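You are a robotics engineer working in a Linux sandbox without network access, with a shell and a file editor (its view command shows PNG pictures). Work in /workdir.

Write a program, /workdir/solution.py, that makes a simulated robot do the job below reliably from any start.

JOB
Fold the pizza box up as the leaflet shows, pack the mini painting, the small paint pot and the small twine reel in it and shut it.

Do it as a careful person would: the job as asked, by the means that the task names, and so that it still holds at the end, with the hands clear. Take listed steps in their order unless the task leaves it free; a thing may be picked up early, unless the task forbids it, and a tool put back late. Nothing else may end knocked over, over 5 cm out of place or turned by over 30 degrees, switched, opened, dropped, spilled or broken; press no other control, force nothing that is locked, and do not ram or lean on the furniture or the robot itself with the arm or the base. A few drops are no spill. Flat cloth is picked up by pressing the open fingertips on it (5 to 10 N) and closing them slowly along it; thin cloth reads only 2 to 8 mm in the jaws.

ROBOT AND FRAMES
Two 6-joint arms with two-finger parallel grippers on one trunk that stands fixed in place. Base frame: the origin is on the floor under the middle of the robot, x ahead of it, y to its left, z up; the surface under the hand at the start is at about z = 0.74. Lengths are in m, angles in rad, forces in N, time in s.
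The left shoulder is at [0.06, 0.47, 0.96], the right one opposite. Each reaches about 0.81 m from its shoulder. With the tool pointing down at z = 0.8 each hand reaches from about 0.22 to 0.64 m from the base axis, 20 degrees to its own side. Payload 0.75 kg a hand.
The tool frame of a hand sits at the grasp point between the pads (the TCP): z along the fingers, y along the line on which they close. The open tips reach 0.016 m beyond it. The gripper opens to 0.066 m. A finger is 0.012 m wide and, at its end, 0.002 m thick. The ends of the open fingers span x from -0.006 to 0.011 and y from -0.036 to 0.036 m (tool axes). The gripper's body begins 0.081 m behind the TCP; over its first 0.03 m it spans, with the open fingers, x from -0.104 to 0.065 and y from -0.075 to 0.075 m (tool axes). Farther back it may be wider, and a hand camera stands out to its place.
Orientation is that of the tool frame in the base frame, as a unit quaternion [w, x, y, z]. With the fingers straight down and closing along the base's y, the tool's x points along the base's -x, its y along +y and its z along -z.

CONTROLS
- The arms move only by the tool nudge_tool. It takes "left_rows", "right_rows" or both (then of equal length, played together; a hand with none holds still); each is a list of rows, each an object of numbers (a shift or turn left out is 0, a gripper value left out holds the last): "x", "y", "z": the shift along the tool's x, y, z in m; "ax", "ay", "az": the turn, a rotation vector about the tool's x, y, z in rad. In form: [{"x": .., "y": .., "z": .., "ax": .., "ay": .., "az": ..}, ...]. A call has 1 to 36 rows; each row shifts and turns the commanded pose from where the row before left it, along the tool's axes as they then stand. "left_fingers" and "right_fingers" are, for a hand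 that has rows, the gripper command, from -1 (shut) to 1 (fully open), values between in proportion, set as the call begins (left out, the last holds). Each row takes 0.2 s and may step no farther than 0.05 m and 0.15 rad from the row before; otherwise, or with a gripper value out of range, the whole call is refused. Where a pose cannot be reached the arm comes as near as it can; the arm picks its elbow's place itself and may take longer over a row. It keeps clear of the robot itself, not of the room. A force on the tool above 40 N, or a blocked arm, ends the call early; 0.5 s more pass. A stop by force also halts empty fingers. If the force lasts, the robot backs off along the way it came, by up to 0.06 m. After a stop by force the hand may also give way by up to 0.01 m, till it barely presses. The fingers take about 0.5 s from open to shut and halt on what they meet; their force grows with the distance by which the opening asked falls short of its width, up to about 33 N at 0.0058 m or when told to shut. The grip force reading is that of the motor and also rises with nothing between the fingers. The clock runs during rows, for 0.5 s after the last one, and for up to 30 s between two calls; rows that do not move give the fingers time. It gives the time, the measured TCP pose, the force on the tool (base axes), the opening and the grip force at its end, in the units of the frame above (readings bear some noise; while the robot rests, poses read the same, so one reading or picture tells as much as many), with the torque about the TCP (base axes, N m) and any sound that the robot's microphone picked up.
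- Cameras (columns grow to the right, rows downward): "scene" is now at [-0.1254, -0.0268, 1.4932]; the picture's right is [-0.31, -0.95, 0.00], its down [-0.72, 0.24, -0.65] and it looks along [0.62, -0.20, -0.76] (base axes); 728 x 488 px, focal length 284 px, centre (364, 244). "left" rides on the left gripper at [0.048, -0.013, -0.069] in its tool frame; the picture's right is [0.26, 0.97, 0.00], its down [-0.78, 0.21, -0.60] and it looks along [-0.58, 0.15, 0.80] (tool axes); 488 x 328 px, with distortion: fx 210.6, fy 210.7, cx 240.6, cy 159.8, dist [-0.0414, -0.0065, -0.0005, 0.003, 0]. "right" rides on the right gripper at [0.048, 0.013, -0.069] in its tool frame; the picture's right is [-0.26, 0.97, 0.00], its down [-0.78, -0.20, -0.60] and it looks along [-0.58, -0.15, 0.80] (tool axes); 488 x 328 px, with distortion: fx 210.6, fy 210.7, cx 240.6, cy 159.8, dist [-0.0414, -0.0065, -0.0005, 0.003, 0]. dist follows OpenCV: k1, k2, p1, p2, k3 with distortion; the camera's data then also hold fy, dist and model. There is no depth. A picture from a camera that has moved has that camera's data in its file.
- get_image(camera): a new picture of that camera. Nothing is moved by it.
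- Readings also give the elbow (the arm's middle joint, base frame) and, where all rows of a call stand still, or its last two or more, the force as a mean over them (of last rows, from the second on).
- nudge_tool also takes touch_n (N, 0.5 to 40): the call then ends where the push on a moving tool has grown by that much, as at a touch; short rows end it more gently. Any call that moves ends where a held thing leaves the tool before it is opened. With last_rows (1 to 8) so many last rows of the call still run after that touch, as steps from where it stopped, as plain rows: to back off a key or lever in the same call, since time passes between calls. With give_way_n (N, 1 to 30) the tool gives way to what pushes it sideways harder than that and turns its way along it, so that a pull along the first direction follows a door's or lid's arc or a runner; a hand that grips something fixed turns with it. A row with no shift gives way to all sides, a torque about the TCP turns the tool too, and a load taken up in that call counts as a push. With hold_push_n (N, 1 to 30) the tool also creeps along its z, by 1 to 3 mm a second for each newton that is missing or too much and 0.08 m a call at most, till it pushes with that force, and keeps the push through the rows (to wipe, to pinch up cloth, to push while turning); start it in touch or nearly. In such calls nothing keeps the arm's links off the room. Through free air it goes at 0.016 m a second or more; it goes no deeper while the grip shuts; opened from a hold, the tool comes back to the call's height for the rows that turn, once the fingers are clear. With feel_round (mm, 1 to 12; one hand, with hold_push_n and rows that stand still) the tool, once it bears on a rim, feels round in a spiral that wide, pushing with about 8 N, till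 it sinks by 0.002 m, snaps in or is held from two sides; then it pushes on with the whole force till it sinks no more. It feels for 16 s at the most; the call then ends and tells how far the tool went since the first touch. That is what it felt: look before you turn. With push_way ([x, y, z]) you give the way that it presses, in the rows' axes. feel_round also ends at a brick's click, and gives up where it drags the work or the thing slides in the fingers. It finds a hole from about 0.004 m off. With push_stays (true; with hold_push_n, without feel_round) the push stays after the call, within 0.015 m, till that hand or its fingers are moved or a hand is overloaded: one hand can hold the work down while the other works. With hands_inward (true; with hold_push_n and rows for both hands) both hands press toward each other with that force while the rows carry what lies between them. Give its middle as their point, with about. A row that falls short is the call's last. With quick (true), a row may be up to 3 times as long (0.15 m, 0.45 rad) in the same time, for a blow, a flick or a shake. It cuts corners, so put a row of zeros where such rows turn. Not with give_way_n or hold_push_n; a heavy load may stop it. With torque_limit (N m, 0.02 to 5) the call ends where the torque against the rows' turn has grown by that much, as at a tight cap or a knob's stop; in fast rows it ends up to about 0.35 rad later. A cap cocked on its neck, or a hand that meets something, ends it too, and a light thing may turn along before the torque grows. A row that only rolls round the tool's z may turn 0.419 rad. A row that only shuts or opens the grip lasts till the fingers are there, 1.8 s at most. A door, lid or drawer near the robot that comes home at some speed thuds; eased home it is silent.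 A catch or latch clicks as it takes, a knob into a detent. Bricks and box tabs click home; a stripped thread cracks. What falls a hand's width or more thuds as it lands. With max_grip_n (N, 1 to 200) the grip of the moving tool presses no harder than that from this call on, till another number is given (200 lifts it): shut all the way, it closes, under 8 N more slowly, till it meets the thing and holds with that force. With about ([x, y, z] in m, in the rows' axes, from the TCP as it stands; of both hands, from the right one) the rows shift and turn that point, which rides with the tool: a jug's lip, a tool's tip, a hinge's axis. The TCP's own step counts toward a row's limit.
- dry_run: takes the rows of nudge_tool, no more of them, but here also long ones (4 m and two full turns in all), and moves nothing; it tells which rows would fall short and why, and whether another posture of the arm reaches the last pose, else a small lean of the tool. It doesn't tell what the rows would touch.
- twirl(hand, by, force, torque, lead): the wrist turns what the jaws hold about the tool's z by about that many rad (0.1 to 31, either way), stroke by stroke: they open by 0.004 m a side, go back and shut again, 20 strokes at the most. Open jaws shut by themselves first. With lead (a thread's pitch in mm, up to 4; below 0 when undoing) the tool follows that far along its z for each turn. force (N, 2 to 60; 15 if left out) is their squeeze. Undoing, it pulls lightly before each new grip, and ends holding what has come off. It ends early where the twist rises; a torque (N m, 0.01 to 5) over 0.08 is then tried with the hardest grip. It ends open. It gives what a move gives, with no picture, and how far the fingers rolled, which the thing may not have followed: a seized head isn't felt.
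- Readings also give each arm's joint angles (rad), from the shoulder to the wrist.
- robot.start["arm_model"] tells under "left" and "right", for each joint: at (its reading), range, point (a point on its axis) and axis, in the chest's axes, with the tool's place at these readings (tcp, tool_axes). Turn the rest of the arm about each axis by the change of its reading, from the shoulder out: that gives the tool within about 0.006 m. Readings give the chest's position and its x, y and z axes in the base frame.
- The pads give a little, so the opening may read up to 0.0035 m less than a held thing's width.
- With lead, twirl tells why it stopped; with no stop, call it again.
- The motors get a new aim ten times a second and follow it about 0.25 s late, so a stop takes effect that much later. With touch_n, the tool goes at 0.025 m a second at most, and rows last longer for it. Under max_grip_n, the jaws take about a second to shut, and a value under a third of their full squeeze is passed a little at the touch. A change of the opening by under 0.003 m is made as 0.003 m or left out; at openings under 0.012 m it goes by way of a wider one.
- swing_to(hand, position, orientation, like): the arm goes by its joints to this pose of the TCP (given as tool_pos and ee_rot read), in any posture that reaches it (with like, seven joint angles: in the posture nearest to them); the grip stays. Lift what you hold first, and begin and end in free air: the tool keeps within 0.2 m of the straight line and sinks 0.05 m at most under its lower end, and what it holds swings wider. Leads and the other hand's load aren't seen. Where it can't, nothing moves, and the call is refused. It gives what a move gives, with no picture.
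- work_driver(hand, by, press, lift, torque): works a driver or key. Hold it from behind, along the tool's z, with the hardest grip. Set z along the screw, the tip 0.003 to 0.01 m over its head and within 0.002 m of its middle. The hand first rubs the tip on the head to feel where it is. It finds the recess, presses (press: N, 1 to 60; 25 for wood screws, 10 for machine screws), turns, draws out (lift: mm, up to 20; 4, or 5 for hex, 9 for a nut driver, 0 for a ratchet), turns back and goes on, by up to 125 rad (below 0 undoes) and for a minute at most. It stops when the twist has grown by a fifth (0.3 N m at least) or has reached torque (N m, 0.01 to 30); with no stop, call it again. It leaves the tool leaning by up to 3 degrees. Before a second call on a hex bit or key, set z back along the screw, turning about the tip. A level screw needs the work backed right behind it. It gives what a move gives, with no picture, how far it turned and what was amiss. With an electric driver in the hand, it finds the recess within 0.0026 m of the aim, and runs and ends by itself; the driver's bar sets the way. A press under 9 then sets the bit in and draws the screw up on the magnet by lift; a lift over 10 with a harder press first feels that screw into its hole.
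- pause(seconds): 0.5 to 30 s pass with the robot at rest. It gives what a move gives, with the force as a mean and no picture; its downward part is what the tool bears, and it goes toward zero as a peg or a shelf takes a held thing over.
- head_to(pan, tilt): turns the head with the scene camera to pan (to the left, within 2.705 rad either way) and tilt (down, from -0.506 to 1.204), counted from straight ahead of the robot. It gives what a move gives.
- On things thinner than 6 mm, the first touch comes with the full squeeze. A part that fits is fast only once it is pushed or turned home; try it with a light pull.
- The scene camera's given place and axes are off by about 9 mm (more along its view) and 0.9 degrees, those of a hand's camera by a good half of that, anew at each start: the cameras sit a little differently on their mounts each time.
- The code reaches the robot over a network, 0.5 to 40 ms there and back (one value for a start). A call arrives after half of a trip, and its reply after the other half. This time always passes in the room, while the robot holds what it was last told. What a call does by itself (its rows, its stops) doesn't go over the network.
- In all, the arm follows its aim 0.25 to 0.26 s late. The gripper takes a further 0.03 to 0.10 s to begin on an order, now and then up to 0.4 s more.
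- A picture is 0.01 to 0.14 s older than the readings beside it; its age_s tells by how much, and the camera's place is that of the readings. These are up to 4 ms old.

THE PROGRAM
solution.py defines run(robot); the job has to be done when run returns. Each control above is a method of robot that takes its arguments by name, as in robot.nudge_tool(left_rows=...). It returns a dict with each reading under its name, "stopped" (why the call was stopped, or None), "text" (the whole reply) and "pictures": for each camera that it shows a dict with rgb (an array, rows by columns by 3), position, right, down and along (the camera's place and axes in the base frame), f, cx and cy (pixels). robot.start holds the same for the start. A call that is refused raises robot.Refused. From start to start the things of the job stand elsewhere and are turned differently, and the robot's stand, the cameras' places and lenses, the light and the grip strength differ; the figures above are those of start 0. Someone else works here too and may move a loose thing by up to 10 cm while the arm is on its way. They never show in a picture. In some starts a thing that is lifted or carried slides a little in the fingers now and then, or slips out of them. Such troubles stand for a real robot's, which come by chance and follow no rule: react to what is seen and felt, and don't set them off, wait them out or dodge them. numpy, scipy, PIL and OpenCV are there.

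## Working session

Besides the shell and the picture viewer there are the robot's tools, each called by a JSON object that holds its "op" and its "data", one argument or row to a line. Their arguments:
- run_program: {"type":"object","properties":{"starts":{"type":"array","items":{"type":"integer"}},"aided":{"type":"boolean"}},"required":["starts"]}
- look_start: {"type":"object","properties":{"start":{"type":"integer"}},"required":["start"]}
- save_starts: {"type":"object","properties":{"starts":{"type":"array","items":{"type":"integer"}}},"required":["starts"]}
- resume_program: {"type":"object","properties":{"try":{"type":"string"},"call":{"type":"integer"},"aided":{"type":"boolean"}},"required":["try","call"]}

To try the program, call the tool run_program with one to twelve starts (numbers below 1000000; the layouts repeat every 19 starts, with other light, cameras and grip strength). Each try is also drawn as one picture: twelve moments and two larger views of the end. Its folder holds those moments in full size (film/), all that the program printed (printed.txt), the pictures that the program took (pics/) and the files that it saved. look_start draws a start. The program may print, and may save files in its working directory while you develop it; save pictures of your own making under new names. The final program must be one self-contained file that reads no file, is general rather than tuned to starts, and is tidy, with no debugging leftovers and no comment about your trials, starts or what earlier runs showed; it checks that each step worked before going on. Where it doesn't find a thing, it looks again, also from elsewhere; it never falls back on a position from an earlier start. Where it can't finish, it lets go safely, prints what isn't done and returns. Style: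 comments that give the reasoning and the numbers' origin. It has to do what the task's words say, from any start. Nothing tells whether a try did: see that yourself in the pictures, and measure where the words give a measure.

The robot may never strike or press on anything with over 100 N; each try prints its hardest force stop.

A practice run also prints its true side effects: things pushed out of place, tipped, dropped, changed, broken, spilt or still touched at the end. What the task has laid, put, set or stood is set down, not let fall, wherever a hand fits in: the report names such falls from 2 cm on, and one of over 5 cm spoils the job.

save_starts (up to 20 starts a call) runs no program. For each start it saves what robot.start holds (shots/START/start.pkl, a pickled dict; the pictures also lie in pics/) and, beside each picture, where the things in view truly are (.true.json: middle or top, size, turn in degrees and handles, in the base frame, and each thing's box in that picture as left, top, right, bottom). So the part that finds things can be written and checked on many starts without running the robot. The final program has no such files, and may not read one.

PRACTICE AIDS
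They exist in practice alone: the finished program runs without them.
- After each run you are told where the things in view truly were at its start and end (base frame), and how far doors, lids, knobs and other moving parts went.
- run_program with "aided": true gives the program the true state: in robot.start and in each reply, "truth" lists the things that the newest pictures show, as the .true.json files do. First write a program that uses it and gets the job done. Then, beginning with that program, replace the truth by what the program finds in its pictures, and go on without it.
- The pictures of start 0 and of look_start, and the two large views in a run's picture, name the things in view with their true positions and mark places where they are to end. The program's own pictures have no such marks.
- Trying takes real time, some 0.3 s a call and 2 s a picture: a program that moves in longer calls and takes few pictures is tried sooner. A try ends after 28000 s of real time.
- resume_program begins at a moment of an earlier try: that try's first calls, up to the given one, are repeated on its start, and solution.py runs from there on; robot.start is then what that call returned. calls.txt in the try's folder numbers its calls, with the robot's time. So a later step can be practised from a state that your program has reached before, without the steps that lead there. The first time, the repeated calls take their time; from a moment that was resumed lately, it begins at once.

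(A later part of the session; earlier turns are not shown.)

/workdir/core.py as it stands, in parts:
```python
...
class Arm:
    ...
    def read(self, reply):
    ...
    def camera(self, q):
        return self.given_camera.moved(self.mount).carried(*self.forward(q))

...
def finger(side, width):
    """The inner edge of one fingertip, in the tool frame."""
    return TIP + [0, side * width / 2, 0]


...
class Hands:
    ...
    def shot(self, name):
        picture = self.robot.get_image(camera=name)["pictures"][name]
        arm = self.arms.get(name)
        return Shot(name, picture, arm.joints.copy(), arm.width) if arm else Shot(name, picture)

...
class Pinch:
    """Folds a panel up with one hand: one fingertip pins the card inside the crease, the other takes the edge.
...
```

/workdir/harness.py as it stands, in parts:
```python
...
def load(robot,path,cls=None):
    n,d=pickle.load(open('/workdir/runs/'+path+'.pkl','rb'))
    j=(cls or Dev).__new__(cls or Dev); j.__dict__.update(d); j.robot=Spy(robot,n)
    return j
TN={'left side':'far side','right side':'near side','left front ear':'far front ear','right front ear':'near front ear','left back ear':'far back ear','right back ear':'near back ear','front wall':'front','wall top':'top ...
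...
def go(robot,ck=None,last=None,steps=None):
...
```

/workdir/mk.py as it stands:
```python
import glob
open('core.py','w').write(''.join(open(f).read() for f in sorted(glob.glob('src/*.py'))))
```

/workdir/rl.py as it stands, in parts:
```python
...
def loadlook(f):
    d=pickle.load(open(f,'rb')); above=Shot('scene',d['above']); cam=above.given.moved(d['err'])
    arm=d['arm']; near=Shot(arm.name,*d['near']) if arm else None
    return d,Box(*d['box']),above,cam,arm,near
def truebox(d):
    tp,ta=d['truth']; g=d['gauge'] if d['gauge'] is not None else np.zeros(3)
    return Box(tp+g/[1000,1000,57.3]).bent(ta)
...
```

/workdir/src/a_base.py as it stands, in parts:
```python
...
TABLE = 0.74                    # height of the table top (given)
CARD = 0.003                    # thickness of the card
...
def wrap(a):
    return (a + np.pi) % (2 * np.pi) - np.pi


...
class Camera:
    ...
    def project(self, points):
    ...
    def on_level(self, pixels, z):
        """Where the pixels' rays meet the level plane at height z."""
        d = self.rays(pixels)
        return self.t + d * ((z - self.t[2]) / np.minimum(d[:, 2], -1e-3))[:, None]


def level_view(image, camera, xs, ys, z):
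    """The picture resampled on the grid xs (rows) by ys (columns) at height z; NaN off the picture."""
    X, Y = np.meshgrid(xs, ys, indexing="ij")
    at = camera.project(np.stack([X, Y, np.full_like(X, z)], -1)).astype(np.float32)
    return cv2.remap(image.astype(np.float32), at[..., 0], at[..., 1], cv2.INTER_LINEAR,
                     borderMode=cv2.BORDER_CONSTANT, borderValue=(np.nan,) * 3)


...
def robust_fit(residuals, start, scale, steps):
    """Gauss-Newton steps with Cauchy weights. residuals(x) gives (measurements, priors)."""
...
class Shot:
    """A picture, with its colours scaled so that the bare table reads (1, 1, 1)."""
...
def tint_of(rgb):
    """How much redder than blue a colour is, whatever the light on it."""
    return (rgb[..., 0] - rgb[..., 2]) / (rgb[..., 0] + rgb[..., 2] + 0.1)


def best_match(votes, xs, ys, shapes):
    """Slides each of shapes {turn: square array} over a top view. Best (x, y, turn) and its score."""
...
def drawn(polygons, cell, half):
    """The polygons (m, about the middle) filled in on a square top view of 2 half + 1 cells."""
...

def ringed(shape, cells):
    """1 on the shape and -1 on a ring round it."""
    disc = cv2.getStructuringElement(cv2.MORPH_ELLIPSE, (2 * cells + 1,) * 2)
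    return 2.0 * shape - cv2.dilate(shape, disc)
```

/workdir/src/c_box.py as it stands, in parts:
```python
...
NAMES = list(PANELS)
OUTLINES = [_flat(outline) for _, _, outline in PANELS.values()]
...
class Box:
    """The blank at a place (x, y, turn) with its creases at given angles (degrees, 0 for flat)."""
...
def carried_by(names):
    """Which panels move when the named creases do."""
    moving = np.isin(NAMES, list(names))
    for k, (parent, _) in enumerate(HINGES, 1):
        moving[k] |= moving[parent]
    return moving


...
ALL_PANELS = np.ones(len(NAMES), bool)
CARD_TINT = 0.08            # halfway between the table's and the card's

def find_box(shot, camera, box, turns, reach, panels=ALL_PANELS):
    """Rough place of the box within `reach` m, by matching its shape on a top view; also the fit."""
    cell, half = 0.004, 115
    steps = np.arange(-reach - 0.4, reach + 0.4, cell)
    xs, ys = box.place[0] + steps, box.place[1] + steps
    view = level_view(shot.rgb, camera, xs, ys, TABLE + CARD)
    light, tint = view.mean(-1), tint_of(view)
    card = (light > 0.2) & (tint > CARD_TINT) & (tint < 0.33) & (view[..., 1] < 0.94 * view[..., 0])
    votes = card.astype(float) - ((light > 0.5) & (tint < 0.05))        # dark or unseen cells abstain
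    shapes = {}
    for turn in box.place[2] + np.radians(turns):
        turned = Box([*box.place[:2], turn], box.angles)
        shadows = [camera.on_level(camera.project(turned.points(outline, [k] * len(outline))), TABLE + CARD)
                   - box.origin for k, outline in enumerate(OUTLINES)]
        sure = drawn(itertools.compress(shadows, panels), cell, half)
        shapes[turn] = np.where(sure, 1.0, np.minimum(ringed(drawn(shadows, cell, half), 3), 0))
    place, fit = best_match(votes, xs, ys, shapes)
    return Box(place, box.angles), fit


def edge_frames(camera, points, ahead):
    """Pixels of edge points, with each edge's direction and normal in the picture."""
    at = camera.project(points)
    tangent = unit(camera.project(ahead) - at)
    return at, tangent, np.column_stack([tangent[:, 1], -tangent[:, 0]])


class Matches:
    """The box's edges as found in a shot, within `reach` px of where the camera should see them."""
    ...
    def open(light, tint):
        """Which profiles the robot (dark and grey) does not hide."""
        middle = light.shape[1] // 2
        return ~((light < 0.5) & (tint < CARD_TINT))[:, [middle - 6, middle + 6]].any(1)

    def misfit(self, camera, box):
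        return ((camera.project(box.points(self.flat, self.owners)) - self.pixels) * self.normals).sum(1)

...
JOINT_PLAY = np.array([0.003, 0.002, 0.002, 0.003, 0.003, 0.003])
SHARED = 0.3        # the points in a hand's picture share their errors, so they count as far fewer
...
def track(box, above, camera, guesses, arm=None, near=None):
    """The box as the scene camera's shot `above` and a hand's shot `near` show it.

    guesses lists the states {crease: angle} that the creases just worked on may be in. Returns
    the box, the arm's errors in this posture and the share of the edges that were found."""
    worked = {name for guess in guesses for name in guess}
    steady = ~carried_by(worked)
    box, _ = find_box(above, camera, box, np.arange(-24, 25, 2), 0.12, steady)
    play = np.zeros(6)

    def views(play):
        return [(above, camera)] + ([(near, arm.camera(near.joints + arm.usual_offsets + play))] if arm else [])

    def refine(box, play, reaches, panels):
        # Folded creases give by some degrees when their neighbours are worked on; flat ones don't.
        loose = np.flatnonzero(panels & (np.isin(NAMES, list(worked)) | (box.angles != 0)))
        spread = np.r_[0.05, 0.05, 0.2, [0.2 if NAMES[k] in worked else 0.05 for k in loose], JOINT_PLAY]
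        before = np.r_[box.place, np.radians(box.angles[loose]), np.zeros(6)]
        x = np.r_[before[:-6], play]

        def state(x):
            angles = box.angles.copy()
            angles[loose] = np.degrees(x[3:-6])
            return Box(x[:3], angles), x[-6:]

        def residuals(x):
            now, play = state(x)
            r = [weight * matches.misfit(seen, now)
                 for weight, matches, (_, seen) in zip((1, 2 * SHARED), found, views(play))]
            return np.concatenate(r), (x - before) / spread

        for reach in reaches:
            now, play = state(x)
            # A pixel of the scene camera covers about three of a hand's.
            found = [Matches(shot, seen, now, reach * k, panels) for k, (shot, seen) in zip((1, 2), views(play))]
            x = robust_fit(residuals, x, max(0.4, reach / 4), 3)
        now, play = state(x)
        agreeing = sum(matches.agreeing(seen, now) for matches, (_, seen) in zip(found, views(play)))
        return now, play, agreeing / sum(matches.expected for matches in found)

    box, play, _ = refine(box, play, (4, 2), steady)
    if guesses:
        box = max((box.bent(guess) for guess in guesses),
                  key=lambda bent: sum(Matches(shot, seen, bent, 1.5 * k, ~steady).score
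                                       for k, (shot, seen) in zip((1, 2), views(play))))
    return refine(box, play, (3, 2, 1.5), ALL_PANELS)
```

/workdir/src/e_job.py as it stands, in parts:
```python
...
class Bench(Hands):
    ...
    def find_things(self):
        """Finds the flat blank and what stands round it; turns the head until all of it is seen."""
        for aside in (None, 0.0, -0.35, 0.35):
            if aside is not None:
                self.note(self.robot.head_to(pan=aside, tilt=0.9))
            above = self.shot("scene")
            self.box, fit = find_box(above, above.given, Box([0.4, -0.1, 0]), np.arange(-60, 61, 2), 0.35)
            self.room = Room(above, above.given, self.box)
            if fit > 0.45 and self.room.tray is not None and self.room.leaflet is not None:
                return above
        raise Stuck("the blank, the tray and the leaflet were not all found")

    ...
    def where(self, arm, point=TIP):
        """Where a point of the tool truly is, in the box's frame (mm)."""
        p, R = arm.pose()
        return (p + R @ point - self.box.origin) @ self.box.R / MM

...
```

View /workdir/tmp/m.png

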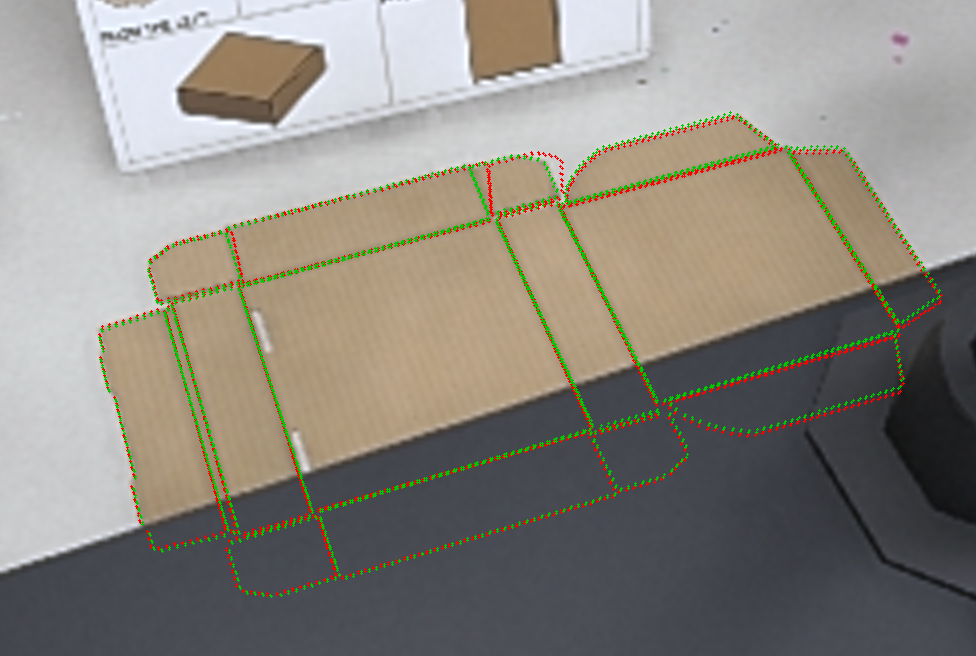

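```bash
cd /workdir && python3 - <<'EOF'
s=open('src/c_box.py').read()
a=s.index('def find_box('); b=s.index('def edge_frames')
s=s[:a]+'''def find_box(shot, camera, states, turns, reach):
    """Rough place of the box within `reach` m, by matching its outline on a top view; also the fit.

    states are boxes at the place expected, folded in each way that it may be."""
    cell, half, box = 0.004, 115, states[0]
    steps = np.arange(-reach - 0.4, reach + 0.4, cell)
    xs, ys = box.place[0] + steps, box.place[1] + steps
    view = level_view(shot.rgb, camera, xs, ys, TABLE + CARD)
    light, tint = view.mean(-1), tint_of(view)
    card = (light > 0.2) & (tint > CARD_TINT) & (tint < 0.33) & (view[..., 1] < 0.94 * view[..., 0])
    votes = card.astype(float) - ((light > 0.5) & (tint < 0.05))        # dark or unseen cells abstain
    corners = np.vstack(OUTLINES), np.repeat(np.arange(len(NAMES)), [len(each) for each in OUTLINES])
    shapes = {}
    for turn in box.place[2] + np.radians(turns):
        bands = []
        for state in states:
            points = Box([*box.place[:2], turn], state.angles).points(*corners)
            shadow = camera.on_level(camera.project(points), TABLE + CARD) - box.origin
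            shape = drawn([shadow[corners[1] == k] for k in range(len(NAMES))], cell, half)
            bands.append(ringed(shape, 3) - cv2.erode(shape, disc(3)))
        shapes[turn] = np.where(np.ptp(bands, axis=0) == 0, bands[0], 0)    # only what all states share
    place, fit = best_match(votes, xs, ys, shapes)
    return Box(place, box.angles), fit


'''+s[b:]
a=s.index('    worked = {name for guess')
s=s[:a]+'''    worked = {name for guess in guesses for name in guess}
    moving = carried_by(worked)
    states = [box] + [box.bent(guess) for guess in guesses[::max(1, len(guesses) // 5)]]
    box, _ = find_box(above, camera, states, np.arange(-24, 25, 2), 0.12)

    def matches(box, play, reach, panels):
        # A pixel of the scene camera covers about three of a hand's.
        return [Matches(shot, seen, box, reach * k, panels) for k, (shot, seen) in zip((1, 2), views(play))]

    def views(play):
        return [(above, camera)] + ([(near, arm.camera(near.joints + arm.usual_offsets + play))] if arm else [])

    def refine(box, play, reaches, panels):
        # Folded creases give by some degrees when their neighbours are worked on; flat ones don't.
        loose = np.flatnonzero(panels & (moving | (box.angles != 0)))
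        spread = np.r_[0.05, 0.05, 0.2, [0.2 if NAMES[k] in worked else 0.05 for k in loose], JOINT_PLAY]
        before = np.r_[box.place, np.radians(box.angles[loose]), np.zeros(6)]
        x = np.r_[before[:-6], play]

        def state(x):
            angles = box.angles.copy()
            angles[loose] = np.degrees(x[3:-6])
            return Box(x[:3], angles), x[-6:]

        def residuals(x):
            now, play = state(x)
            r = [weight * each.misfit(seen, now) for weight, each, (_, seen) in zip((1, 2 * SHARED), found, views(play))]
            return np.concatenate(r), (x - before) / spread

        for reach in reaches:
            found = matches(*state(x), reach, panels)
            x = robust_fit(residuals, x, max(0.4, reach / 4), 3)
        now, play = state(x)
        agreeing = sum(each.agreeing(seen, now) for each, (_, seen) in zip(found, views(play)))
        return now, play, agreeing, sum(each.expected for each in found)

    box, play, _, _ = refine(box, np.zeros(6), (4, 2), ~moving)
    # Seen from one side, two angles of a panel can give nearly the same outline: try up to three.
    ranked = sorted((box.bent(guess) for guess in guesses),
                    key=lambda bent: -sum(each.score for each in matches(bent, play, 1.5, moving)))
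    starts = []
    for bent in ranked or [box]:
        if len(starts) < 3 and all(np.abs(bent.angles - other.angles).max() > 15 for other in starts):
            starts.append(bent)
    box, play, agreeing, expected = max((refine(start, play, (3, 2, 1.5), ALL_PANELS) for start in starts),
                                        key=lambda fit: fit[2] - 0.4 * fit[3])
    return box, play, agreeing / expected
'''
open('src/c_box.py','w').write(s)
s=open('src/a_base.py').read()
a=s.index('def ringed(')
s=s[:a]+'''def disc(cells):
    return cv2.getStructuringElement(cv2.MORPH_ELLIPSE, (2 * cells + 1,) * 2)


def ringed(shape, cells):
    """1 on the shape and -1 on a ring round it."""
    return 2.0 * shape - cv2.dilate(shape, disc(cells))
'''
open('src/a_base.py','w').write(s)
s=open('src/e_job.py').read()
s=s.replace("find_box(above, above.given, Box([0.4, -0.1, 0]), np.arange(-60, 61, 2), 0.35)","find_box(above, above.given, [Box([0.4, -0.1, 0])], np.arange(-60, 61, 2), 0.35)")
open('src/e_job.py','w').write(s)
EOF
python3 mk.py
cat > ra.py <<'EOF'
"""replay all looks of runs: report bad ones"""
from rl import *
import os
n=0; t0=time.time(); E=[]
for pat in sys.argv[1:]:
  for f in sorted(glob.glob(f'runs/{pat}*/look_*.pkl')):
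    d,box,above,cam,arm,near=loadlook(f); T=truebox(d)
    worked={k for g in d['guesses'] for k in g}
    if os.environ.get('G') and not worked: continue
    # start from the true state for creases not worked on
    box=Box(box.place,np.where(carried_by(worked),box.angles,np.where(np.abs(T.angles)>2,T.angles,0)))
    g=d['guesses']
    if len(worked)==1 and list(worked)[0].endswith('side'):
        s=list(worked)[0][:-4]; g=[{s+'side':a,s+'front ear':e,s+'back ear':e} for a in range(0,118,3) for e in (0,-10,-20) if e==0 or a>65]
    b,play,share=track(box,above,cam,g,arm,near); e=(b.place-T.place)*[1000,1000,57.3]; da=b.angles-T.angles; n+=1; E.append(np.r_[e,share])
    if np.abs(e).max()>2.5 or np.abs(da).max()>6 or share<0.6: print(f,arm and arm.name,e,{NAMES[k]:(round(b.angles[k]),round(T.angles[k])) for k in np.flatnonzero(np.abs(da)>4)},'%.2f'%share)
print(n,'looks %.2fs each'%((time.time()-t0)/n),np.std(E,0),np.min(E,0))
EOF
timeout 500 python3 ra.py 068
cat > t12.py <<'EOF'
from rl import *
import json
for f in sorted(glob.glob('runs/067_start*/scene.pkl')):
    p,T=pickle.load(open(f,'rb')); s=Shot('scene',p); b,fit=find_box(s,s.given,[Box([0.4,-0.1,0])],np.arange(-60,61,2),0.35)
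    t=T['pizza box']; print(f,(b.place-[*t['centre'][:2],wrap(np.radians(t['yaw']+180))])*[1000,1000,57.3],round(fit,2))
EOF
python3 t12.py
```

```text
runs/068_start0/look_0092.pkl None [ 0.2  0.7 -0. ] {'far side': (34, 44)} 0.74
runs/068_start12/look_0057.pkl right [ 0.8 -0.3  0. ] {} 0.59
88 looks 0.43s each [0.8 0.4 0.3 0.1] [-1.1 -1.1 -0.8  0.6]
runs/067_start0/scene.pkl [18. 11.  1.] 1.58
runs/067_start1/scene.pkl [-14.  -4.   1.] 0.9
runs/067_start2/scene.pkl [12. -1. -1.] 0.93
runs/067_start3/scene.pkl [-4. -1. -1.] 1.65
runs/067_start4/scene.pkl [9. 3. 0.] 1.42
runs/067_start5/scene.pkl [-11. -12.  -1.] 0.86
runs/067_start6/scene.pkl [13. -4. -1.] 1.27
runs/067_start7/scene.pkl [ 7. 16. -1.] 1.05
runs/067_start8/scene.pkl [-3.  0.  1.] 1.04
runs/067_start9/scene.pkl [ 9. 23. -2.] 0.93
```

```bash
cd /workdir && sed -n 1,110p old/ops.py
```

```text
from harness import *
def sync_truth(j):
    """dev: box place from the truth"""
    for c in ('scene','right','left'):
        j.robot.get_image(camera=c); T=j.robot.fresh
        if 'pizza box' in T: break
    b=T['pizza box']; yaw=np.radians(b['yaw']-180)
    if 'pizza box lid' in T and 'pizza box front wall' in T and abs(T['pizza box back wall']['now'] if 'pizza box back wall' in T else 0)<2:
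        d=np.array(T['pizza box front wall']['pivot'])-T['pizza box lid']['pivot']; yaw=np.arctan2(-d[0],d[1])
    j.place=np.array([*b['centre'][:2],wrap(yaw)]); return j.place*[1000,1000,57.3]
def line(j,a,tag):
    L=j.robot.last; t=min(tips(j,a),key=lambda t:t[2]+abs(t[0])*0.1)
    return '%s A %s w %.1f F %s g %.0f'%(tag,t.round(),a.width*1e3,np.round(L[a.name+'_contact_force']),L[a.name+'_grip_force'])
def pinch_width(L,d,th,t):
    """opening (mm) at which the outer finger touches a wall at th"""
    w=(L*cosd(th)+d)*cosd(t)+(L*sind(th)-1.5)*sind(t)+1.5*sind(th-t)
    if th-t>85: w=max(w,(d*sind(th)+1.5*(1+cosd(th)))/sind(th-t))
    return w
def pinch_plan(L,d,rest,tmax,upto):
    out=[]
    for th in np.arange(rest+8,upto+0.1,1.0):
        t=np.clip(th-78,0,tmax) if rest<60 else np.clip(th-88,0,tmax)
        if (L*cosd(th)+d)*cosd(t)+(L*sind(th)-1.5)*sind(t)<0: break
        out.append((t,pinch_width(L,d,th,t),th))
    steps=[out[0]]
    for e in out[1:]:
        if e[0]-steps[-1][0]>=16 or steps[-1][1]-e[1]>=8 or e is out[-1]: steps.append(e)
    return steps
class Stopped(Exception): pass
def resync(j,a): j.swing(a,*a.forward(a.joints+0))
class Pinch:
    def __init__(p,j,a,crease,out,L,key,s=1,verbose=True):
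        p.__dict__.update(j=j,a=a,crease=crease,out=out,L=L,key=key,s=s,verbose=verbose,t=0,N=24); p.o=D(j,*out,0)
    def R(p,t): return tool_axes(p.o*sind(t)-UP*cosd(t),-p.s*(p.o*cosd(t)+UP*sind(t)))
    def tip(p,w): return TIP+[0,p.s*(w/2+0.002),0]
    def pose(p,h,t=0): return p.anchor+UP*h-p.R(t)@p.tip(OPEN),p.R(t)
    def down(p,d,t,N,far=False):
        j,a=p.j,p.a; p.o=D(j,*p.out,0); p.anchor=B(j,*p.crease,3)-p.o*(d+2)*MM; p.N=N; p.t=t; p.strict=True
        if far: j.travel(a,a.inverse(*p.pose(0.075,t)),OPEN)
        j.move(a,[p.pose(0.006,t)],OPEN,0.012,max_grip_n=200)
        j.play({a:[a.pressing(p.anchor,p.R(t),p.tip(OPEN),-UP*f,a.goal) for f in np.linspace(4,N,4)]})
    def step(p,t,w,cmd,G,P=0,say=True,n=1,rate=5,most=None):
        j,a=p.j,p.a; qs=[]; q=a.goal; w0=a.width; m=int(abs(t-p.t)/rate)+1
        for k in range(1,m+1):
            qs.append(a.pressing(p.anchor,p.R(p.t+(t-p.t)*k/m),p.tip(w if abs(w-w0)>0.005 else w0+(w-w0)*k/m),-UP*p.N-p.o*P,q,most or min(31,p.N+8))); q=qs[-1][0]
        ok=j.play({a:qs+qs[-1:]*(n-1)},None if cmd is None else {a:cmd},max_grip_n=G if cmd is not None else p.G); p.t=t; p.G=G if cmd is not None else p.G
        if p.verbose and say: print(line(j,a,'t%d/%.0f'%(t,w*1e3)),'wall',ang(j,p.key,a.name),j.robot.fresh.get('pizza box',{}).get('centre',[0])[:2])
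        if not ok and p.strict: raise Stopped()
    def back(p,to=0):
        p.N=12; p.strict=False; t,w=p.t,p.a.width; n=int((OPEN-w)/0.008)+1; p.step(t,w,None,12,say=False)
        for k in range(1,n+1):
            wk=w+(OPEN-w)*k/n; p.step(t+(to-t)*k/n,wk,wk,12,say=False)
    def up(p,h):
        j,a=p.j,p.a
        j.play({a:[a.pressing(p.anchor,p.R(p.t),p.tip(OPEN),-UP*f,a.goal) for f in (12,2)]+[a.inverse(*p.pose(x,p.t)) for x in np.arange(0.006,h+0.001,0.012)]},max_grip_n=200)
    def catch(p,d,expect,t,N,far=False):
        a=p.a
        for k in range(5):
            p.down(d,t,N,far and k==0); p.step(p.t,expect,expect-0.008,9,n=2,say=False)
            miss=a.width-expect
            if -0.0045<miss<0.003: return True
            print('  miss %.1f at t %.1f'%(miss*1e3,t)); p.up(0.006); p.j.grip(a,OPEN); t+=1 if miss>0 else -0.7
        raise Stuck('edge')
    def lift(p,steps):
        a=p.a
        for t,P,g in steps:
            cmd=a.width-0.006; p.step(t,a.width-0.001,cmd,g,P=P)
    def fold(p,d,rest,tmax,upto=178):
        for t,w,th in pinch_plan(p.L,d,rest,tmax,upto):
            p.step(t,max(w*MM,p.a.width-0.009),max(0,w*MM-0.001),12,P=2)
        return th
def wall(j,a,crease,out,L,key,s=1,verbose=True,want=68,upto=141):
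    p=Pinch(j,a,crease,out,L,key,s,verbose); r=0; far=True
    for k in range(5):
        if r>=want: break
        try:
            if r<29:
                d=58-L if r<10 else 65-L
                p.catch(d,(d+L*cosd(r))*MM,-2.6 if r<2 else -1,27 if r<2 else 22,far)
                p.lift(((6,2,15),(16,3,15)) if r<2 else ((19,3,12),(36,4,7),(55,4,4)))
            else:
                d=min(L+2,61-L*cosd(r)); p.down(d,0,17,far); p.fold(d,r,*((50,upto) if r<60 or upto<150 else (36,178)))
        except Stopped: pass
        p.back(); p.up(0.006); far=a.lost
        if a.lost: j.move(a,[p.pose(0.07)]); resync(j,a)
        r=ang(j,key,a.name); print(key,'d %.0f rest'%d,r,sync_truth(j))
    j.move(a,[p.pose(0.08)])
def shift(j,a,s,to,lean=-10):
    """clamp a side wall and move the box"""
    pose=lambda h,o=0: at(j,(s*(91.7+o),0,h),tool(j,(0,lean),(-1,0,0)))
    go_over(j,a,pose(70,7),0.045,0.08); j.move(a,[pose(24,7)],step=0.012); j.move(a,[pose(24),pose(24)],0.0,max_grip_n=20)
    start=j.place.copy(); poses=[]
    for k in np.linspace(0,1,12)[1:]:
        j.place=start+(np.array(to)-start)*k; poses.append(pose(24))
    j.move(a,poses); j.grip(a,0.04,max_grip_n=200); j.move(a,[pose(70,5)])
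    print('moved',sync_truth(j))
def tool(j,lean,closing):
    """lean: (du,dv) degrees by which the hand's body leans that way; closing: box frame"""
    z=-unit([np.tan(np.radians(lean[0])),np.tan(np.radians(lean[1])),1])
    return tool_axes(D(j,*z),D(j,*closing))
def at(j,p,R,w=0,s=0): return B(j,*p)-R@(TIP+[0,s*w/2,0]),R
def go_over(j,a,pose,w=None,h=0.10):
    p,R=a.forward(a.goal)
    j.travel(a,a.inverse(pose[0]+UP*max(0,TABLE+h-pose[0][2]),pose[1]),w)
def hold(j,a,u,v,R,N=21):
    go_over(j,a,at(j,(u,v,3),R),0.0); j.move(a,[at(j,(u,v,9),R)],step=0.012)
    j.play({a:[a.pressing(B(j,u,v,3),R,TIP,-UP*f,a.goal) for f in np.linspace(3,N,3)]})
def release(j,a,h=0.09):
    p,R=a.forward(a.goal); j.move(a,[(p+UP*0.003,R),(p+UP*h,R)],step=0.012)
def dr(a): return np.array([cosd(a),sind(a)])
```

```bash
cd /workdir && cat >> harness.py <<'EOF'
def angle_now(j,name,arm=None):
    for c in ([arm.name] if arm else [])+['scene']:
        j.robot.get_image(camera=c)
        k=[a for a,b in TN.items() if b==name][0]
        if 'pizza box '+k in j.robot.fresh: return j.robot.fresh['pizza box '+k]['now']
    return np.nan
def verbose_pinch(name):
    st=Pinch.step
    def step(p,tilt,width,opening,grip,down,*a,**k):
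        try: st(p,tilt,width,opening,grip,down,*a,**k)
        finally:
            j=p.bench; L=j.robot.last; t=[j.where(p.arm,finger(s*p.side,p.arm.width)) for s in (1,-1)]
            an=angle_now(j,name,p.arm); b=j.robot.fresh.get('pizza box')
            print('  [%d] t%.1f op %s g%d in %s out %s w %.1f F %s sq %.0f | %.0f'%(j.robot.n,tilt,opening and round(opening),grip,t[0],t[1],p.width,np.round(j.box.R.T@np.array(L['right_contact_force'])),p.arm.squeeze,an),b['centre'][:2] if b else '')
    Pinch.step=step
EOF
cat > solution.py <<'EOF'
import sys; sys.path.insert(0,'/workdir')
from harness import *
def run(robot):
    verbose_pinch('far side')
    go(robot,'068_start12/ck_cal',last='fs')
EOF
```

```text
(no output)
```

{"op": "resume_program", "data": {
  "try": "068_start12",
  "call": 37,
  "aided": true
}}

```text
start 12: the program ran to its end; ended at 286 s after 255 calls; force stops 1, the hardest at 40 N; side effects: none; picture: runs/069_start12/film.png
truly, at the start (base frame, m): pizza box middle [0.368, -0.109, 0.741], turned 165.0 degrees; mini painting middle [0.455, 0.193, 0.752], turned -92.0 degrees; pizza box inside top [0.367, -0.11, 0.743], turned 165.0 degrees; small paint pot middle [0.365, 0.197, 0.754], turned -92.0 degrees; small twine reel middle [0.288, 0.199, 0.754], turned -92.0 degrees; pizza box right side middle [0.256, -0.079, 0.741], turned to 0.0 degrees (shut 90.0, open 0.0); pizza box right front ear middle [0.287, 0.039, 0.741], turned to -0.0 degrees (shut 90.0, open 0.0); pizza box front wall middle [0.399, 0.008, 0.741], turned to -0.0 degrees (shut 90.0, open 0.0); pizza box right back ear middle [0.226, -0.196, 0.741], turned to 0.0 degrees (shut 90.0, open 0.0); pizza box wall top middle [0.406,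 0.034, 0.741], turned to -0.0 degrees (shut 90.0, open 0.0); pizza box inner wall middle [0.412, 0.06, 0.741], turned to 0.0 degrees (shut 90.0, open 0.0); pizza box back wall middle [0.337, -0.226, 0.741], turned to -0.0 degrees (shut 90.0, open 0.0); pizza box left side middle [0.48, -0.138, 0.741], turned to 0.0 degrees (shut 90.0, open 0.0); pizza box left front ear middle [0.511, -0.02, 0.741], turned to -0.0 degrees (shut 90.0, open 0.0); pizza box left back ear middle [0.449, -0.255, 0.741], turned to 0.0 degrees (shut 90.0, open 0.0); kit tray middle [0.375, 0.196, 0.745], turned -92.0 degrees
truly, at the end (base frame, m): pizza box middle [0.278, -0.09, 0.741], turned 167.0 degrees; mini painting middle [0.455, 0.193, 0.752], turned -92.0 degrees; pizza box inside top [0.278, -0.092, 0.743], turned 167.0 degrees; small paint pot middle [0.365, 0.197, 0.754], turned -92.0 degrees; small twine reel middle [0.288, 0.199, 0.754], turned -92.0 degrees; pizza box left side middle [0.368, -0.112, 0.766], turned to 87.2 degrees (shut 90.0, open 0.0); pizza box left back ear middle [0.347, -0.23, 0.765], turned to -14.5 degrees (shut 90.0, open 0.0); pizza box left front ear middle [0.404, 0.005, 0.765], turned to -14.1 degrees (shut 90.0, open 0.0); pizza box back wall middle [0.25, -0.208, 0.742], turned to 0.0 degrees (shut 90.0, open 0.0); pizza box front wall middle [0.306, 0.027, 0.742], turned to 0.1 degrees (shut 90.0, open 0.0); pizza box wall top middle [0.313, 0.054, 0.742], turned to -0.1 degrees (shut 90.0, open 0.0); pizza box inner wall middle [0.319, 0.08, 0.742], turned to -0.1 degrees (shut 90.0, open 0.0); pizza box right side middle [0.166, -0.064, 0.742], turned to 0.3 degrees (shut 90.0, open 0.0); pizza box left lid wing middle [0.326, -0.348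, 0.742], turned to 0.1 degrees (shut 90.0, open 0.0); pizza box right front ear middle [0.194, 0.056, 0.742], turned to 0.3 degrees (shut 90.0, open 0.0); box leaflet middle [0.643, -0.112, 0.873], turned -87.0 degrees
truly, parts that move: pizza box right side turns from 90 (shut) to 0 (open) degrees: 0 at the start, 0 to 0.3 on the way, 0.3 at the end; pizza box right front ear turns from 90 (shut) to 0 (open) degrees: -0 at the start, -0 to 0.4 on the way, 0.3 at the end; pizza box front wall turns from 90 (shut) to 0 (open) degrees: -0 at the start, -0 to 0.7 on the way, 0.1 at the end; pizza box right back ear turns from 90 (shut) to 0 (open) degrees: 0 at the start, 0 to 0.3 on the way, 0.3 at the end; pizza box wall top turns from 90 (shut) to 0 (open) degrees: -0 at the start, -0.1 to -0 on the way, -0.1 at the end; pizza box inner wall turns from 90 (shut) to 0 (open) degrees: 0 at the start, -0.1 to 0 on the way, -0.1 at the end; pizza box back wall turns from 90 (shut) to 0 (open) degrees: -0 at the start, -0 to 0.2 on the way, 0 at the end; pizza box left side turns from 90 (shut) to 0 (open) degrees: 0 at the start, 0 to 150.1 on the way, 87.2 at the end
CHECKPOINT fs call 291 t=285 real 163 cpu 8
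[292] end fS=87 fFE=-14 fBE=-14 [278. -90. -13.]
```

```bash
cd /workdir && cat $(ls -d runs/* | tail -1)/log.txt | cut -c1-170
```

```text
[40] look r  | at [ 366. -106.  -14.] err [0. 0. 0.] play 1 share 0.76 0.2s
[41] prepared fold_up: 0 rooms [17.  -2.9] box 20.6 0.3s
  [45] t-2.4 op None g200 in [79.7 -1.7  2.8] out [145.7  -2.2   0.4] w 66.0 F [ 5.  6. 19.] sq 0 | 0 [0.368, -0.109]
  [47] t-2.4 op 54 g9 in [79.6 -1.6  2.7] out [139.1  -1.6   0.3] w 59.5 F [ 6.  3. 19.] sq 7 | 0 [0.368, -0.109]
  [49] t6.0 op 32 g18 in [75.7 -3.1  2.9] out [132.4  -3.1   8.6] w 57.0 F [11.  8. 17.] sq 16 | 10 [0.362, -0.109]
  [51] t19.0 op None g15 in [74.8 -3.5  3.3] out [126.9  -3.6  20.8] w 54.9 F [10.  8. 19.] sq 13 | 25 [0.36, -0.108]
  [53] t34.0 op None g12 in [76.6 -3.3  3.8] out [102.2  -3.1  20.2] w 30.4 F [ 2.  3. 13.] sq 0 | 6 [0.36, -0.108]
  [55] t34.0 op None g12 in [76.8 -3.3  3.8] out [102.4  -3.   20.7] w 30.7 F [-3. -5. 14.] sq 0 | 6 [0.36, -0.108]
  [57] t27.2 op 38 g12 in [76.8 -3.4  3.5] out [109.8  -2.9  20.6] w 37.2 F [-2. -5. 11.] sq 0 | 6 [0.36, -0.108]
  [59] t20.4 op 45 g12 in [76.4 -3.6  3.3] out [118.2  -3.1  18.9] w 44.6 F [-4. -7. 12.] sq 0 | 6 [0.36, -0.108]
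  [61] t13.6 op 52 g12 in [75.9 -3.3  3.1] out [125.9  -2.4  15.3] w 51.5 F [-6. -8. 13.] sq 0 | 6 [0.359, -0.108]
  [63] t6.8 op 59 g12 in [75.  -3.3  2.8] out [134.   -2.3   9.8] w 59.5 F [-7. -9. 14.] sq 0 | 6 [0.358, -0.108]
  [65] t0.0 op 66 g12 in [74.2 -3.1  2.7] out [140.2  -1.7   2.6] w 66.0 F [-10. -11.  15.] sq 0 | 6 [0.357, -0.108]
[68] look r fS=74(+68)!! | at [ 356. -105.  -14.] err [ 0.1 -0.7  0.2] play 0 share 0.64 0.6s
[69] prepared fold_up: 0 rooms [18.4 -4.5] box 35.0 0.0s
  [73] t0.0 op 57 g12 in [42.1 -0.9  2.8] out [99.8 -0.8  3.1] w 57.7 F [ 6.  5. 12.] sq 3 | 2 [0.358, -0.107]
  [75] t16.2 op 50 g12 in [42.8 -1.1  3. ] out [89.6 -1.5 16.4] w 48.7 F [ 6.  9. 10.] sq 0 | 6 [0.358, -0.107]
  [77] t32.2 op 44 g12 in [42.5 -0.9  3.6] out [80.2 -1.2 26.8] w 44.3 F [ 4.  2. 14.] sq 0 | 6 [0.358, -0.108]
  [79] t36.0 op 36 g12 in [43.1 -1.4  4. ] out [71.8 -1.2 24.5] w 35.3 F [ 2. -0. 16.] sq 0 | 6 [0.358, -0.108]
  [81] t36.0 op 27 g12 in [43.3 -1.3  3.7] out [63.9 -1.2 18.6] w 25.4 F [ 2.  0. 17.] sq 0 | 6 [0.359, -0.108]
  [83] t36.0 op 20 g200 in [44.2 -1.4  3.5] out [58.8 -1.3 14. ] w 18.0 F [ 5.  1. 23.] sq 0 | 6 [0.359, -0.108]
  [85] t29.0 op 20 g200 in [44.  -1.6  3.5] out [60.  -1.4 12.4] w 18.3 F [ 5. -1. 18.] sq 0 | 6 [0.359, -0.108]
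  [87] t22.0 op 20 g200 in [41.1 -1.9  3.3] out [58.4 -1.8 10.3] w 18.6 F [ 6. -0. 16.] sq 0 | 6 [0.356, -0.108]
  [89] t22.0 op None g12 in [40.8 -2.1  3.3] out [59.2 -2.1 10.7] w 19.8 F [2. 5. 6.] sq 0 | 6 [0.356, -0.108]
  [91] t18.3 op 26 g12 in [39.4 -2.8  3.3] out [64.4 -2.7 11.6] w 26.4 F [-3. -7. 11.] sq 0 | 6 [0.355, -0.108]
  [93] t14.7 op 34 g12 in [38.2 -3.   3. ] out [71.  -2.8 11.4] w 33.8 F [-4. -7. 10.] sq 0 | 6 [0.354, -0.108]
  [95] t11.0 op 42 g12 in [37.5 -2.7  2.9] out [78.6 -2.3 10.6] w 41.8 F [-5. -7. 14.] sq 0 | 6 [0.353, -0.108]
  [97] t7.3 op 50 g12 in [36.7 -2.9  2.8] out [86.2 -2.3  9.3] w 49.9 F [-5. -9. 13.] sq 0 | 6 [0.352, -0.108]
  [99] t3.7 op 58 g12 in [35.6 -2.1  2.8] out [93.8 -0.9  6.1] w 58.3 F [-7. -9. 14.] sq 2 | 6 [0.352, -0.107]
  [101] t0.0 op 66 g12 in [35.9 -0.9  2.7] out [101.9   0.5   2.6] w 66.0 F [ -8. -11.  13.] sq 0 | 0 [0.352, -0.106]
[104] look r fS=6 | at [ 354. -102.  -14.] err [-0.3 -0.2 -0.3] play 1 share 0.79 0.7s
[105] prepared fold_up: 0 rooms [18.7 -5.3] box 32.1 0.0s
  [109] t-1.0 op 54 g9 in [78.3 -1.6  2.6] out [138.8  -1.4   1.5] w 60.5 F [ 5.  4. 20.] sq 8 | 6 [0.356, -0.105]
  [111] t6.0 op 32 g18 in [75.5 -2.7  2.9] out [132.2  -2.9   8.3] w 57.0 F [11.  6. 18.] sq 16 | 15 [0.35, -0.104]
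   [112] STOPPED stopped in row 8 (right hand): the force on the tool passed its limit at 40 N (the readings are from after the stop); the commanded pose is now the me @ 
  [113] t19.0 op None g15 in [75.4 -3.9  4.4] out [127.7  -3.8  22. ] w 55.2 F [1. 1. 0.] sq 0 | 9 [0.344, -0.104]
  [115] t19.0 op None g12 in [77.2 -4.   3.6] out [126.6  -4.2  20.3] w 52.1 F [-4. -6.  5.] sq 0 | 9 [0.344, -0.104]
  [117] t9.5 op 61 g12 in [76.2 -3.3  3. ] out [135.5  -3.1  12.9] w 60.1 F [ -5. -10.   6.] sq 0 | 9 [0.343, -0.103]
  [119] t0.0 op 66 g12 in [75.5 -1.5  2.7] out [141.5  -1.1   2.8] w 66.0 F [-6. -9.  4.] sq 0 | 9 [0.343, -0.102]
[122] look r fS=70(+61)!! | at [341. -99. -14.] err [ 0.1 -0.1 -0.1] play 0 share 0.70 0.6s
[124] prepared fold_up: 0 rooms [20.2 -3.3] box 29.1 0.0s
  [128] t0.0 op 60 g12 in [42.1 -1.3  2.7] out [102.6  -1.    3.1] w 60.5 F [ 6.  7. 13.] sq 2 | 2 [0.343, -0.102]
  [130] t1.4 op 52 g12 in [42.9 -1.2  2.6] out [94.1 -0.8  3.6] w 51.2 F [ 6.  6. 13.] sq 0 | 7 [0.343, -0.102]
  [132] t17.4 op 49 g12 in [42.4 -1.1  3.3] out [89.5 -1.2 17.8] w 49.3 F [ 6.  8. 11.] sq 0 | 7 [0.343, -0.102]
  [134] t33.4 op 43 g12 in [42.7 -1.   3.8] out [77.8 -0.9 26.4] w 41.8 F [ 3. -0. 17.] sq 0 | 7 [0.343, -0.102]
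  [136] t36.0 op 35 g12 in [43.3 -1.2  3.8] out [69.  -0.9 22.1] w 31.6 F [ 3. -2. 18.] sq 0 | 7 [0.344, -0.102]
  [138] t36.0 op 27 g12 in [43.9 -1.1  3.9] out [65.8 -0.9 19.7] w 27.0 F [ 4.  1. 17.] sq 0 | 7 [0.344, -0.102]
  [140] t36.0 op 20 g200 in [44.9 -1.2  3.8] out [58.7 -1.1 13.7] w 17.0 F [ 6.  5. 26.] sq 0 | 7 [0.345, -0.102]
  [142] t28.0 op 20 g200 in [43.5 -1.5  3.7] out [59.1 -1.3 12. ] w 17.7 F [ 5. -0. 18.] sq 0 | 7 [0.344, -0.102]
  [144] t20.0 op 20 g200 in [41.8 -2.5  3.3] out [59.  -2.3  9.7] w 18.3 F [ 4. -3. 16.] sq 0 | 7 [0.342, -0.103]
  [146] t12.0 op 20 g200 in [41.5 -2.4  3. ] out [59.6 -2.2  7. ] w 18.6 F [ 1. -7. 23.] sq 0 | 7 [0.342, -0.103]
  [148] t12.0 op None g12 in [41.2 -2.4  3. ] out [60.3 -2.2  7.1] w 19.5 F [ 0.  0. 17.] sq 0 | 7 [0.342, -0.103]
  [150] t10.0 op 26 g12 in [40.2 -2.6  2.8] out [66.2 -2.4  7.3] w 26.4 F [ -4. -10.  14.] sq 0 | 7 [0.341, -0.102]
  [152] t8.0 op 34 g12 in [39.6 -2.3  2.9] out [73.4 -1.9  7.5] w 34.1 F [ -5. -11.  18.] sq 0 | 7 [0.34, -0.102]
  [154] t6.0 op 42 g12 in [38.  -2.4  3. ] out [80.  -2.1  7.4] w 42.2 F [-4. -8. 14.] sq 0 | 7 [0.339, -0.102]
  [156] t4.0 op 50 g12 in [36.8 -2.2  2.8] out [87.2 -1.5  6.1] w 50.5 F [-6. -9. 16.] sq 1 | 7 [0.338, -0.101]
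  [158] t2.0 op 58 g12 in [36.  -2.   2.8] out [94.6 -1.1  4.6] w 58.6 F [-6. -9. 15.] sq 1 | 7 [0.337, -0.101]
  [160] t0.0 op 66 g12 in [34.7 -2.   2.6] out [100.4  -1.3   2.7] w 65.7 F [ -8. -11.  16.] sq 0 | 0 [0.336, -0.101]
[163] look r fS=7 | at [337. -98. -14.] err [ 0.6 -0.5 -0. ] play 1 share 0.79 0.6s
[164] prepared fold_up: 0 rooms [20.6 -2.6] box 27.6 0.0s
  [168] t-1.0 op 54 g9 in [76.9 -1.3  2.6] out [138.6  -1.2   1.8] w 61.7 F [ 5.  5. 19.] sq 9 | 7 [0.338, -0.1]
  [170] t6.0 op 32 g18 in [73.8 -2.4  2.8] out [132.1  -2.6   8.5] w 58.6 F [11.  8. 18.] sq 15 | 16 [0.333, -0.1]
  [172] t19.0 op None g15 in [76.  -3.9  3.3] out [123.   -3.8  19.1] w 49.6 F [10.  4. 16.] sq 6 | 28 [0.326, -0.099]
  [174] t34.0 op None g12 in [77.7 -4.1  3.7] out [115.3  -3.9  28.4] w 45.0 F [ 5. -2. 25.] sq 12 | 40 [0.323, -0.098]
  [176] t48.0 op None g12 in [77.5 -3.5  4.1] out [108.1  -3.6  36.5] w 44.6 F [ 1. -7. 28.] sq 10 | 53 [0.323, -0.098]
  [178] t48.0 op None g12 in [77.3 -3.6  4.3] out [107.6  -3.6  37.1] w 44.6 F [-1. -7. 18.] sq 10 | 54 [0.323, -0.098]
  [180] t32.0 op 52 g12 in [77.9 -3.6  3.7] out [120.8  -3.5  30.4] w 50.5 F [ 2. -2.  5.] sq 0 | 24 [0.323, -0.098]
  [182] t16.0 op 59 g12 in [77.2 -4.8  3.2] out [133.   -4.2  19.1] w 58.0 F [-4. -8. 12.] sq 0 | 22 [0.323, -0.098]
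  [184] t0.0 op 66 g12 in [76.3 -4.6  2.9] out [142.3  -4.    3.1] w 66.0 F [-5. -9. 13.] sq 0 | 21 [0.322, -0.098]
[187] look r fS=21 | at [320. -95. -14.] err [ 0.4 -0.4 -0.1] play 1 share 0.69 0.6s
[188] prepared fold_up: 0 rooms [22.7  0.1] box 25.5 0.0s
  [192] t-1.0 op 54 g9 in [73.3 -1.9  2.5] out [133.7  -1.5   1.4] w 60.5 F [ 6.  6. 18.] sq 8 | 22 [0.322, -0.098]
  [194] t6.0 op 29 g18 in [74.2 -4.3  2.8] out [119.5  -4.3   7.5] w 45.6 F [11.  6. 17.] sq 9 | 33 [0.31, -0.097]
  [196] t19.0 op None g15 in [70.9 -5.1  3.5] out [108.3  -5.3  16.1] w 39.4 F [ 8.  3. 23.] sq 14 | 46 [0.301, -0.095]
  [198] t34.0 op None g12 in [70.7 -4.8  3.9] out [103.7  -4.9  25.4] w 39.4 F [ 1. -8. 30.] sq 13 | 61 [0.301, -0.095]
  [200] t48.0 op None g12 in [70.2 -2.5  4.2] out [96.9 -3.4 32.2] w 38.7 F [ -2. -11.  31.] sq 12 | 74 [0.301, -0.095]
  [202] t48.0 op None g12 in [70.3 -2.8  4.5] out [96.4 -3.1 32.7] w 38.4 F [ -5. -12.  17.] sq 10 | 76 [0.301, -0.094]
  [204] t36.0 op 46 g12 in [69.7 -1.2  3.7] out [105.9  -0.6  29.8] w 44.6 F [-2. -3. 10.] sq 0 | 37 [0.301, -0.094]
  [206] t24.0 op 52 g12 in [69.7 -1.4  3.2] out [116.9  -0.7  24.5] w 51.8 F [-1. -2. 11.] sq 0 | 32 [0.301, -0.094]
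  [208] t12.0 op 59 g12 in [69.1 -1.8  3. ] out [126.1  -1.7  15.1] w 58.3 F [-2. -3.  9.] sq 0 | 32 [0.301, -0.095]
  [210] t0.0 op 66 g12 in [67.9 -2.1  2.5] out [133.9  -1.3   2.8] w 66.0 F [-6. -7. 11.] sq 0 | 32 [0.3, -0.095]
[213] look r fS=32 | at [298. -92. -14.] err [ 0.1 -0.5 -0.2] play 1 share 0.68 0.6s
[214] prepared fold_up: 0 rooms [14.   3.8] box 7.1 0.0s
  [218] t0.0 op 57 g12 in [69.7 -2.6  2.8] out [127.4  -2.5   3. ] w 57.7 F [ 5.  1. 10.] sq 2 | 38 [0.3, -0.095]
  [220] t0.0 op 49 g12 in [70.  -2.5  2.5] out [119.6  -2.4   2.5] w 49.6 F [ 6.  3. 11.] sq 2 | 50 [0.3, -0.095]
  [222] t0.0 op 40 g12 in [70.  -2.6  2.6] out [111.2  -2.4   2.6] w 41.2 F [ 5.  5. 13.] sq 3 | 62 [0.3, -0.095]
  [224] t0.0 op 32 g12 in [69.9 -2.3  2.7] out [102.4  -2.2   2.6] w 32.5 F [ 6.  7. 11.] sq 3 | 73 [0.3, -0.095]
  [226] t16.7 op 29 g12 in [69.7 -2.3  3.1] out [98.3 -2.3 11.4] w 29.8 F [ 5.  5. 11.] sq 0 | 92 [0.3, -0.095]
  [228] t32.7 op 27 g12 in [70.1 -2.   3.4] out [92.6 -1.9 17.4] w 26.4 F [ 2. -2. 18.] sq 0 | 109 [0.3, -0.095]
  [230] t48.7 op 23 g12 in [70.8 -1.7  3.6] out [85.  -1.7 18.9] w 20.8 F [ 2. -2. 21.] sq 0 | 126 [0.3, -0.095]
  [232] t50.0 op 14 g12 in [70.6 -1.4  3.7] out [80.2 -1.3 14.7] w 14.6 F [ 1. -7. 22.] sq 1 | 136 [0.3, -0.095]
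  [234] t50.0 op 12 g12 in [70.6 -1.2  3.7] out [79.4 -1.1 13.7] w 13.3 F [ 0. -6. 23.] sq 6 | 139 [0.3, -0.094]
  [236] t50.0 op None g12 in [70.6 -1.3  3.7] out [79.3 -1.2 13.8] w 13.3 F [ 1. -5. 14.] sq 6 | 139 [0.3, -0.094]
  [238] t42.9 op 21 g12 in [70.7 -1.4  3.9] out [85.8 -1.3 17.8] w 20.5 F [ 1. -3. 10.] sq 0 | 122 [0.3, -0.094]
  [240] t35.7 op 28 g12 in [70.7 -1.2  3.8] out [93.3 -1.2 20.2] w 27.9 F [ 1. -0.  7.] sq 0 | 109 [0.3, -0.094]
  [242] t28.6 op 36 g12 in [70.4 -1.6  3.6] out [101.3  -1.5  20.6] w 35.3 F [1. 2. 6.] sq 0 | 94 [0.299, -0.094]
  [244] t21.4 op 43 g12 in [69.5 -1.7  3.5] out [109.3  -1.5  19.2] w 42.8 F [-0. -2.  9.] sq 0 | 79 [0.298, -0.094]
  [246] t14.3 op 51 g12 in [68.6 -1.8  3.2] out [117.6  -1.4  15.7] w 50.5 F [-2. -4.  8.] sq 0 | 76 [0.298, -0.094]
  [248] t7.1 op 58 g12 in [67.6 -1.8  2.8] out [125.4  -1.3  10. ] w 58.3 F [-3. -5.  9.] sq 0 | 76 [0.297, -0.094]
  [250] t0.0 op 66 g12 in [66.7 -1.9  2.6] out [132.7  -1.    2.7] w 66.0 F [-5. -8. 12.] sq 0 | 76 [0.296, -0.094]
[253] look r fS=76 | at [295. -91. -14.] err [ 0.7 -0.4  0.2] play 1 share 0.82 0.6s
[254] prepared fold_up: 0 rooms [11.1  4.1] box 3.7 0.0s
  [258] t0.0 op 55 g12 in [39.3 -1.3  2.9] out [96.3 -1.1  3. ] w 57.0 F [ 6.  8. 12.] sq 0 | 81 [0.296, -0.094]
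  [260] t16.2 op 50 g12 in [39.  -1.3  3.5] out [87.6 -1.5 17.3] w 50.5 F [ 5.  8. 10.] sq 2 | 109 [0.296, -0.094]
  [262] t32.2 op 44 g12 in [39.3 -1.1  4. ] out [77.3 -1.3 27.4] w 44.6 F [ 3. -1. 17.] sq 0 | 122 [0.296, -0.094]
  [264] t36.0 op 36 g12 in [39.9 -0.7  3.9] out [70.7 -0.6 25.7] w 37.8 F [ 2. -1. 17.] sq 0 | 133 [0.296, -0.094]
  [266] t36.0 op 27 g12 in [43.1 -0.7  4.6] out [66.7 -0.7 21.6] w 29.1 F [ 4.  1. 16.] sq 6 | 143 [0.296, -0.094]
  [268] t36.0 op 20 g200 in [44.4 -0.3  5.4] out [62.9 -0.4 18.8] w 22.9 F [ 6.  1. 23.] sq 9 | 144 [0.29, -0.092]
  [270] t25.7 op 20 g200 in [41.8 -0.7  7.9] out [62.1 -0.5 17.9] w 22.6 F [ 4. -2. 22.] sq 8 | 147 [0.29, -0.092]
  [272] t15.3 op 20 g200 in [40.4 -1.1 10.8] out [61.5 -0.7 16.9] w 22.0 F [ 2. -6. 29.] sq 6 | 149 [0.29, -0.092]
  [274] t5.0 op 20 g200 in [40.2 -0.9 14.3] out [61.2 -0.6 16.5] w 21.1 F [ -1. -13.  34.] sq 3 | 150 [0.29, -0.092]
  [276] t5.0 op None g12 in [44.3  0.4 12.9] out [64.7  0.4 15. ] w 20.5 F [-1. -6. 18.] sq 2 | 150 [0.29, -0.092]
  [278] t4.2 op 29 g12 in [43.3  0.5  8.8] out [72.   0.6 11.3] w 28.8 F [-1. -4. 16.] sq 1 | 147 [0.29, -0.092]
  [280] t3.3 op 36 g12 in [43.5 -1.6  5.3] out [79.7 -1.3  7.8] w 36.3 F [-0. -5. 14.] sq 1 | 131 [0.288, -0.092]
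  [282] t2.5 op 44 g12 in [41.8 -3.5  3.1] out [84.9 -3.7  5.1] w 43.1 F [-1. -5.  8.] sq 0 | 87 [0.283, -0.092]
  [284] t1.7 op 51 g12 in [39.5 -3.3  2.9] out [90.6 -3.2  4.2] w 51.2 F [-3. -8. 11.] sq 0 | 87 [0.281, -0.091]
  [286] t0.8 op 59 g12 in [37.9 -3.4  3.1] out [96.2 -2.8  3.9] w 58.3 F [-4. -9. 11.] sq 0 | 87 [0.28, -0.091]
  [288] t0.0 op 66 g12 in [36.  -3.2  3. ] out [102.   -2.4   2.8] w 66.0 F [-4. -9. 13.] sq 0 | 87 [0.278, -0.09]
[291] look r fS=87 fFE=-0(+14)!! fBE=0(+15)!! | at [277. -88. -13.] err [ 0.6 -1.3 -0.7] play 1 share 0.74 0.6s
CHECKPOINT fs call 291 t=285 real 163 cpu 8
[292] end fS=87 fFE=-14 fBE=-14 [278. -90. -13.]
```

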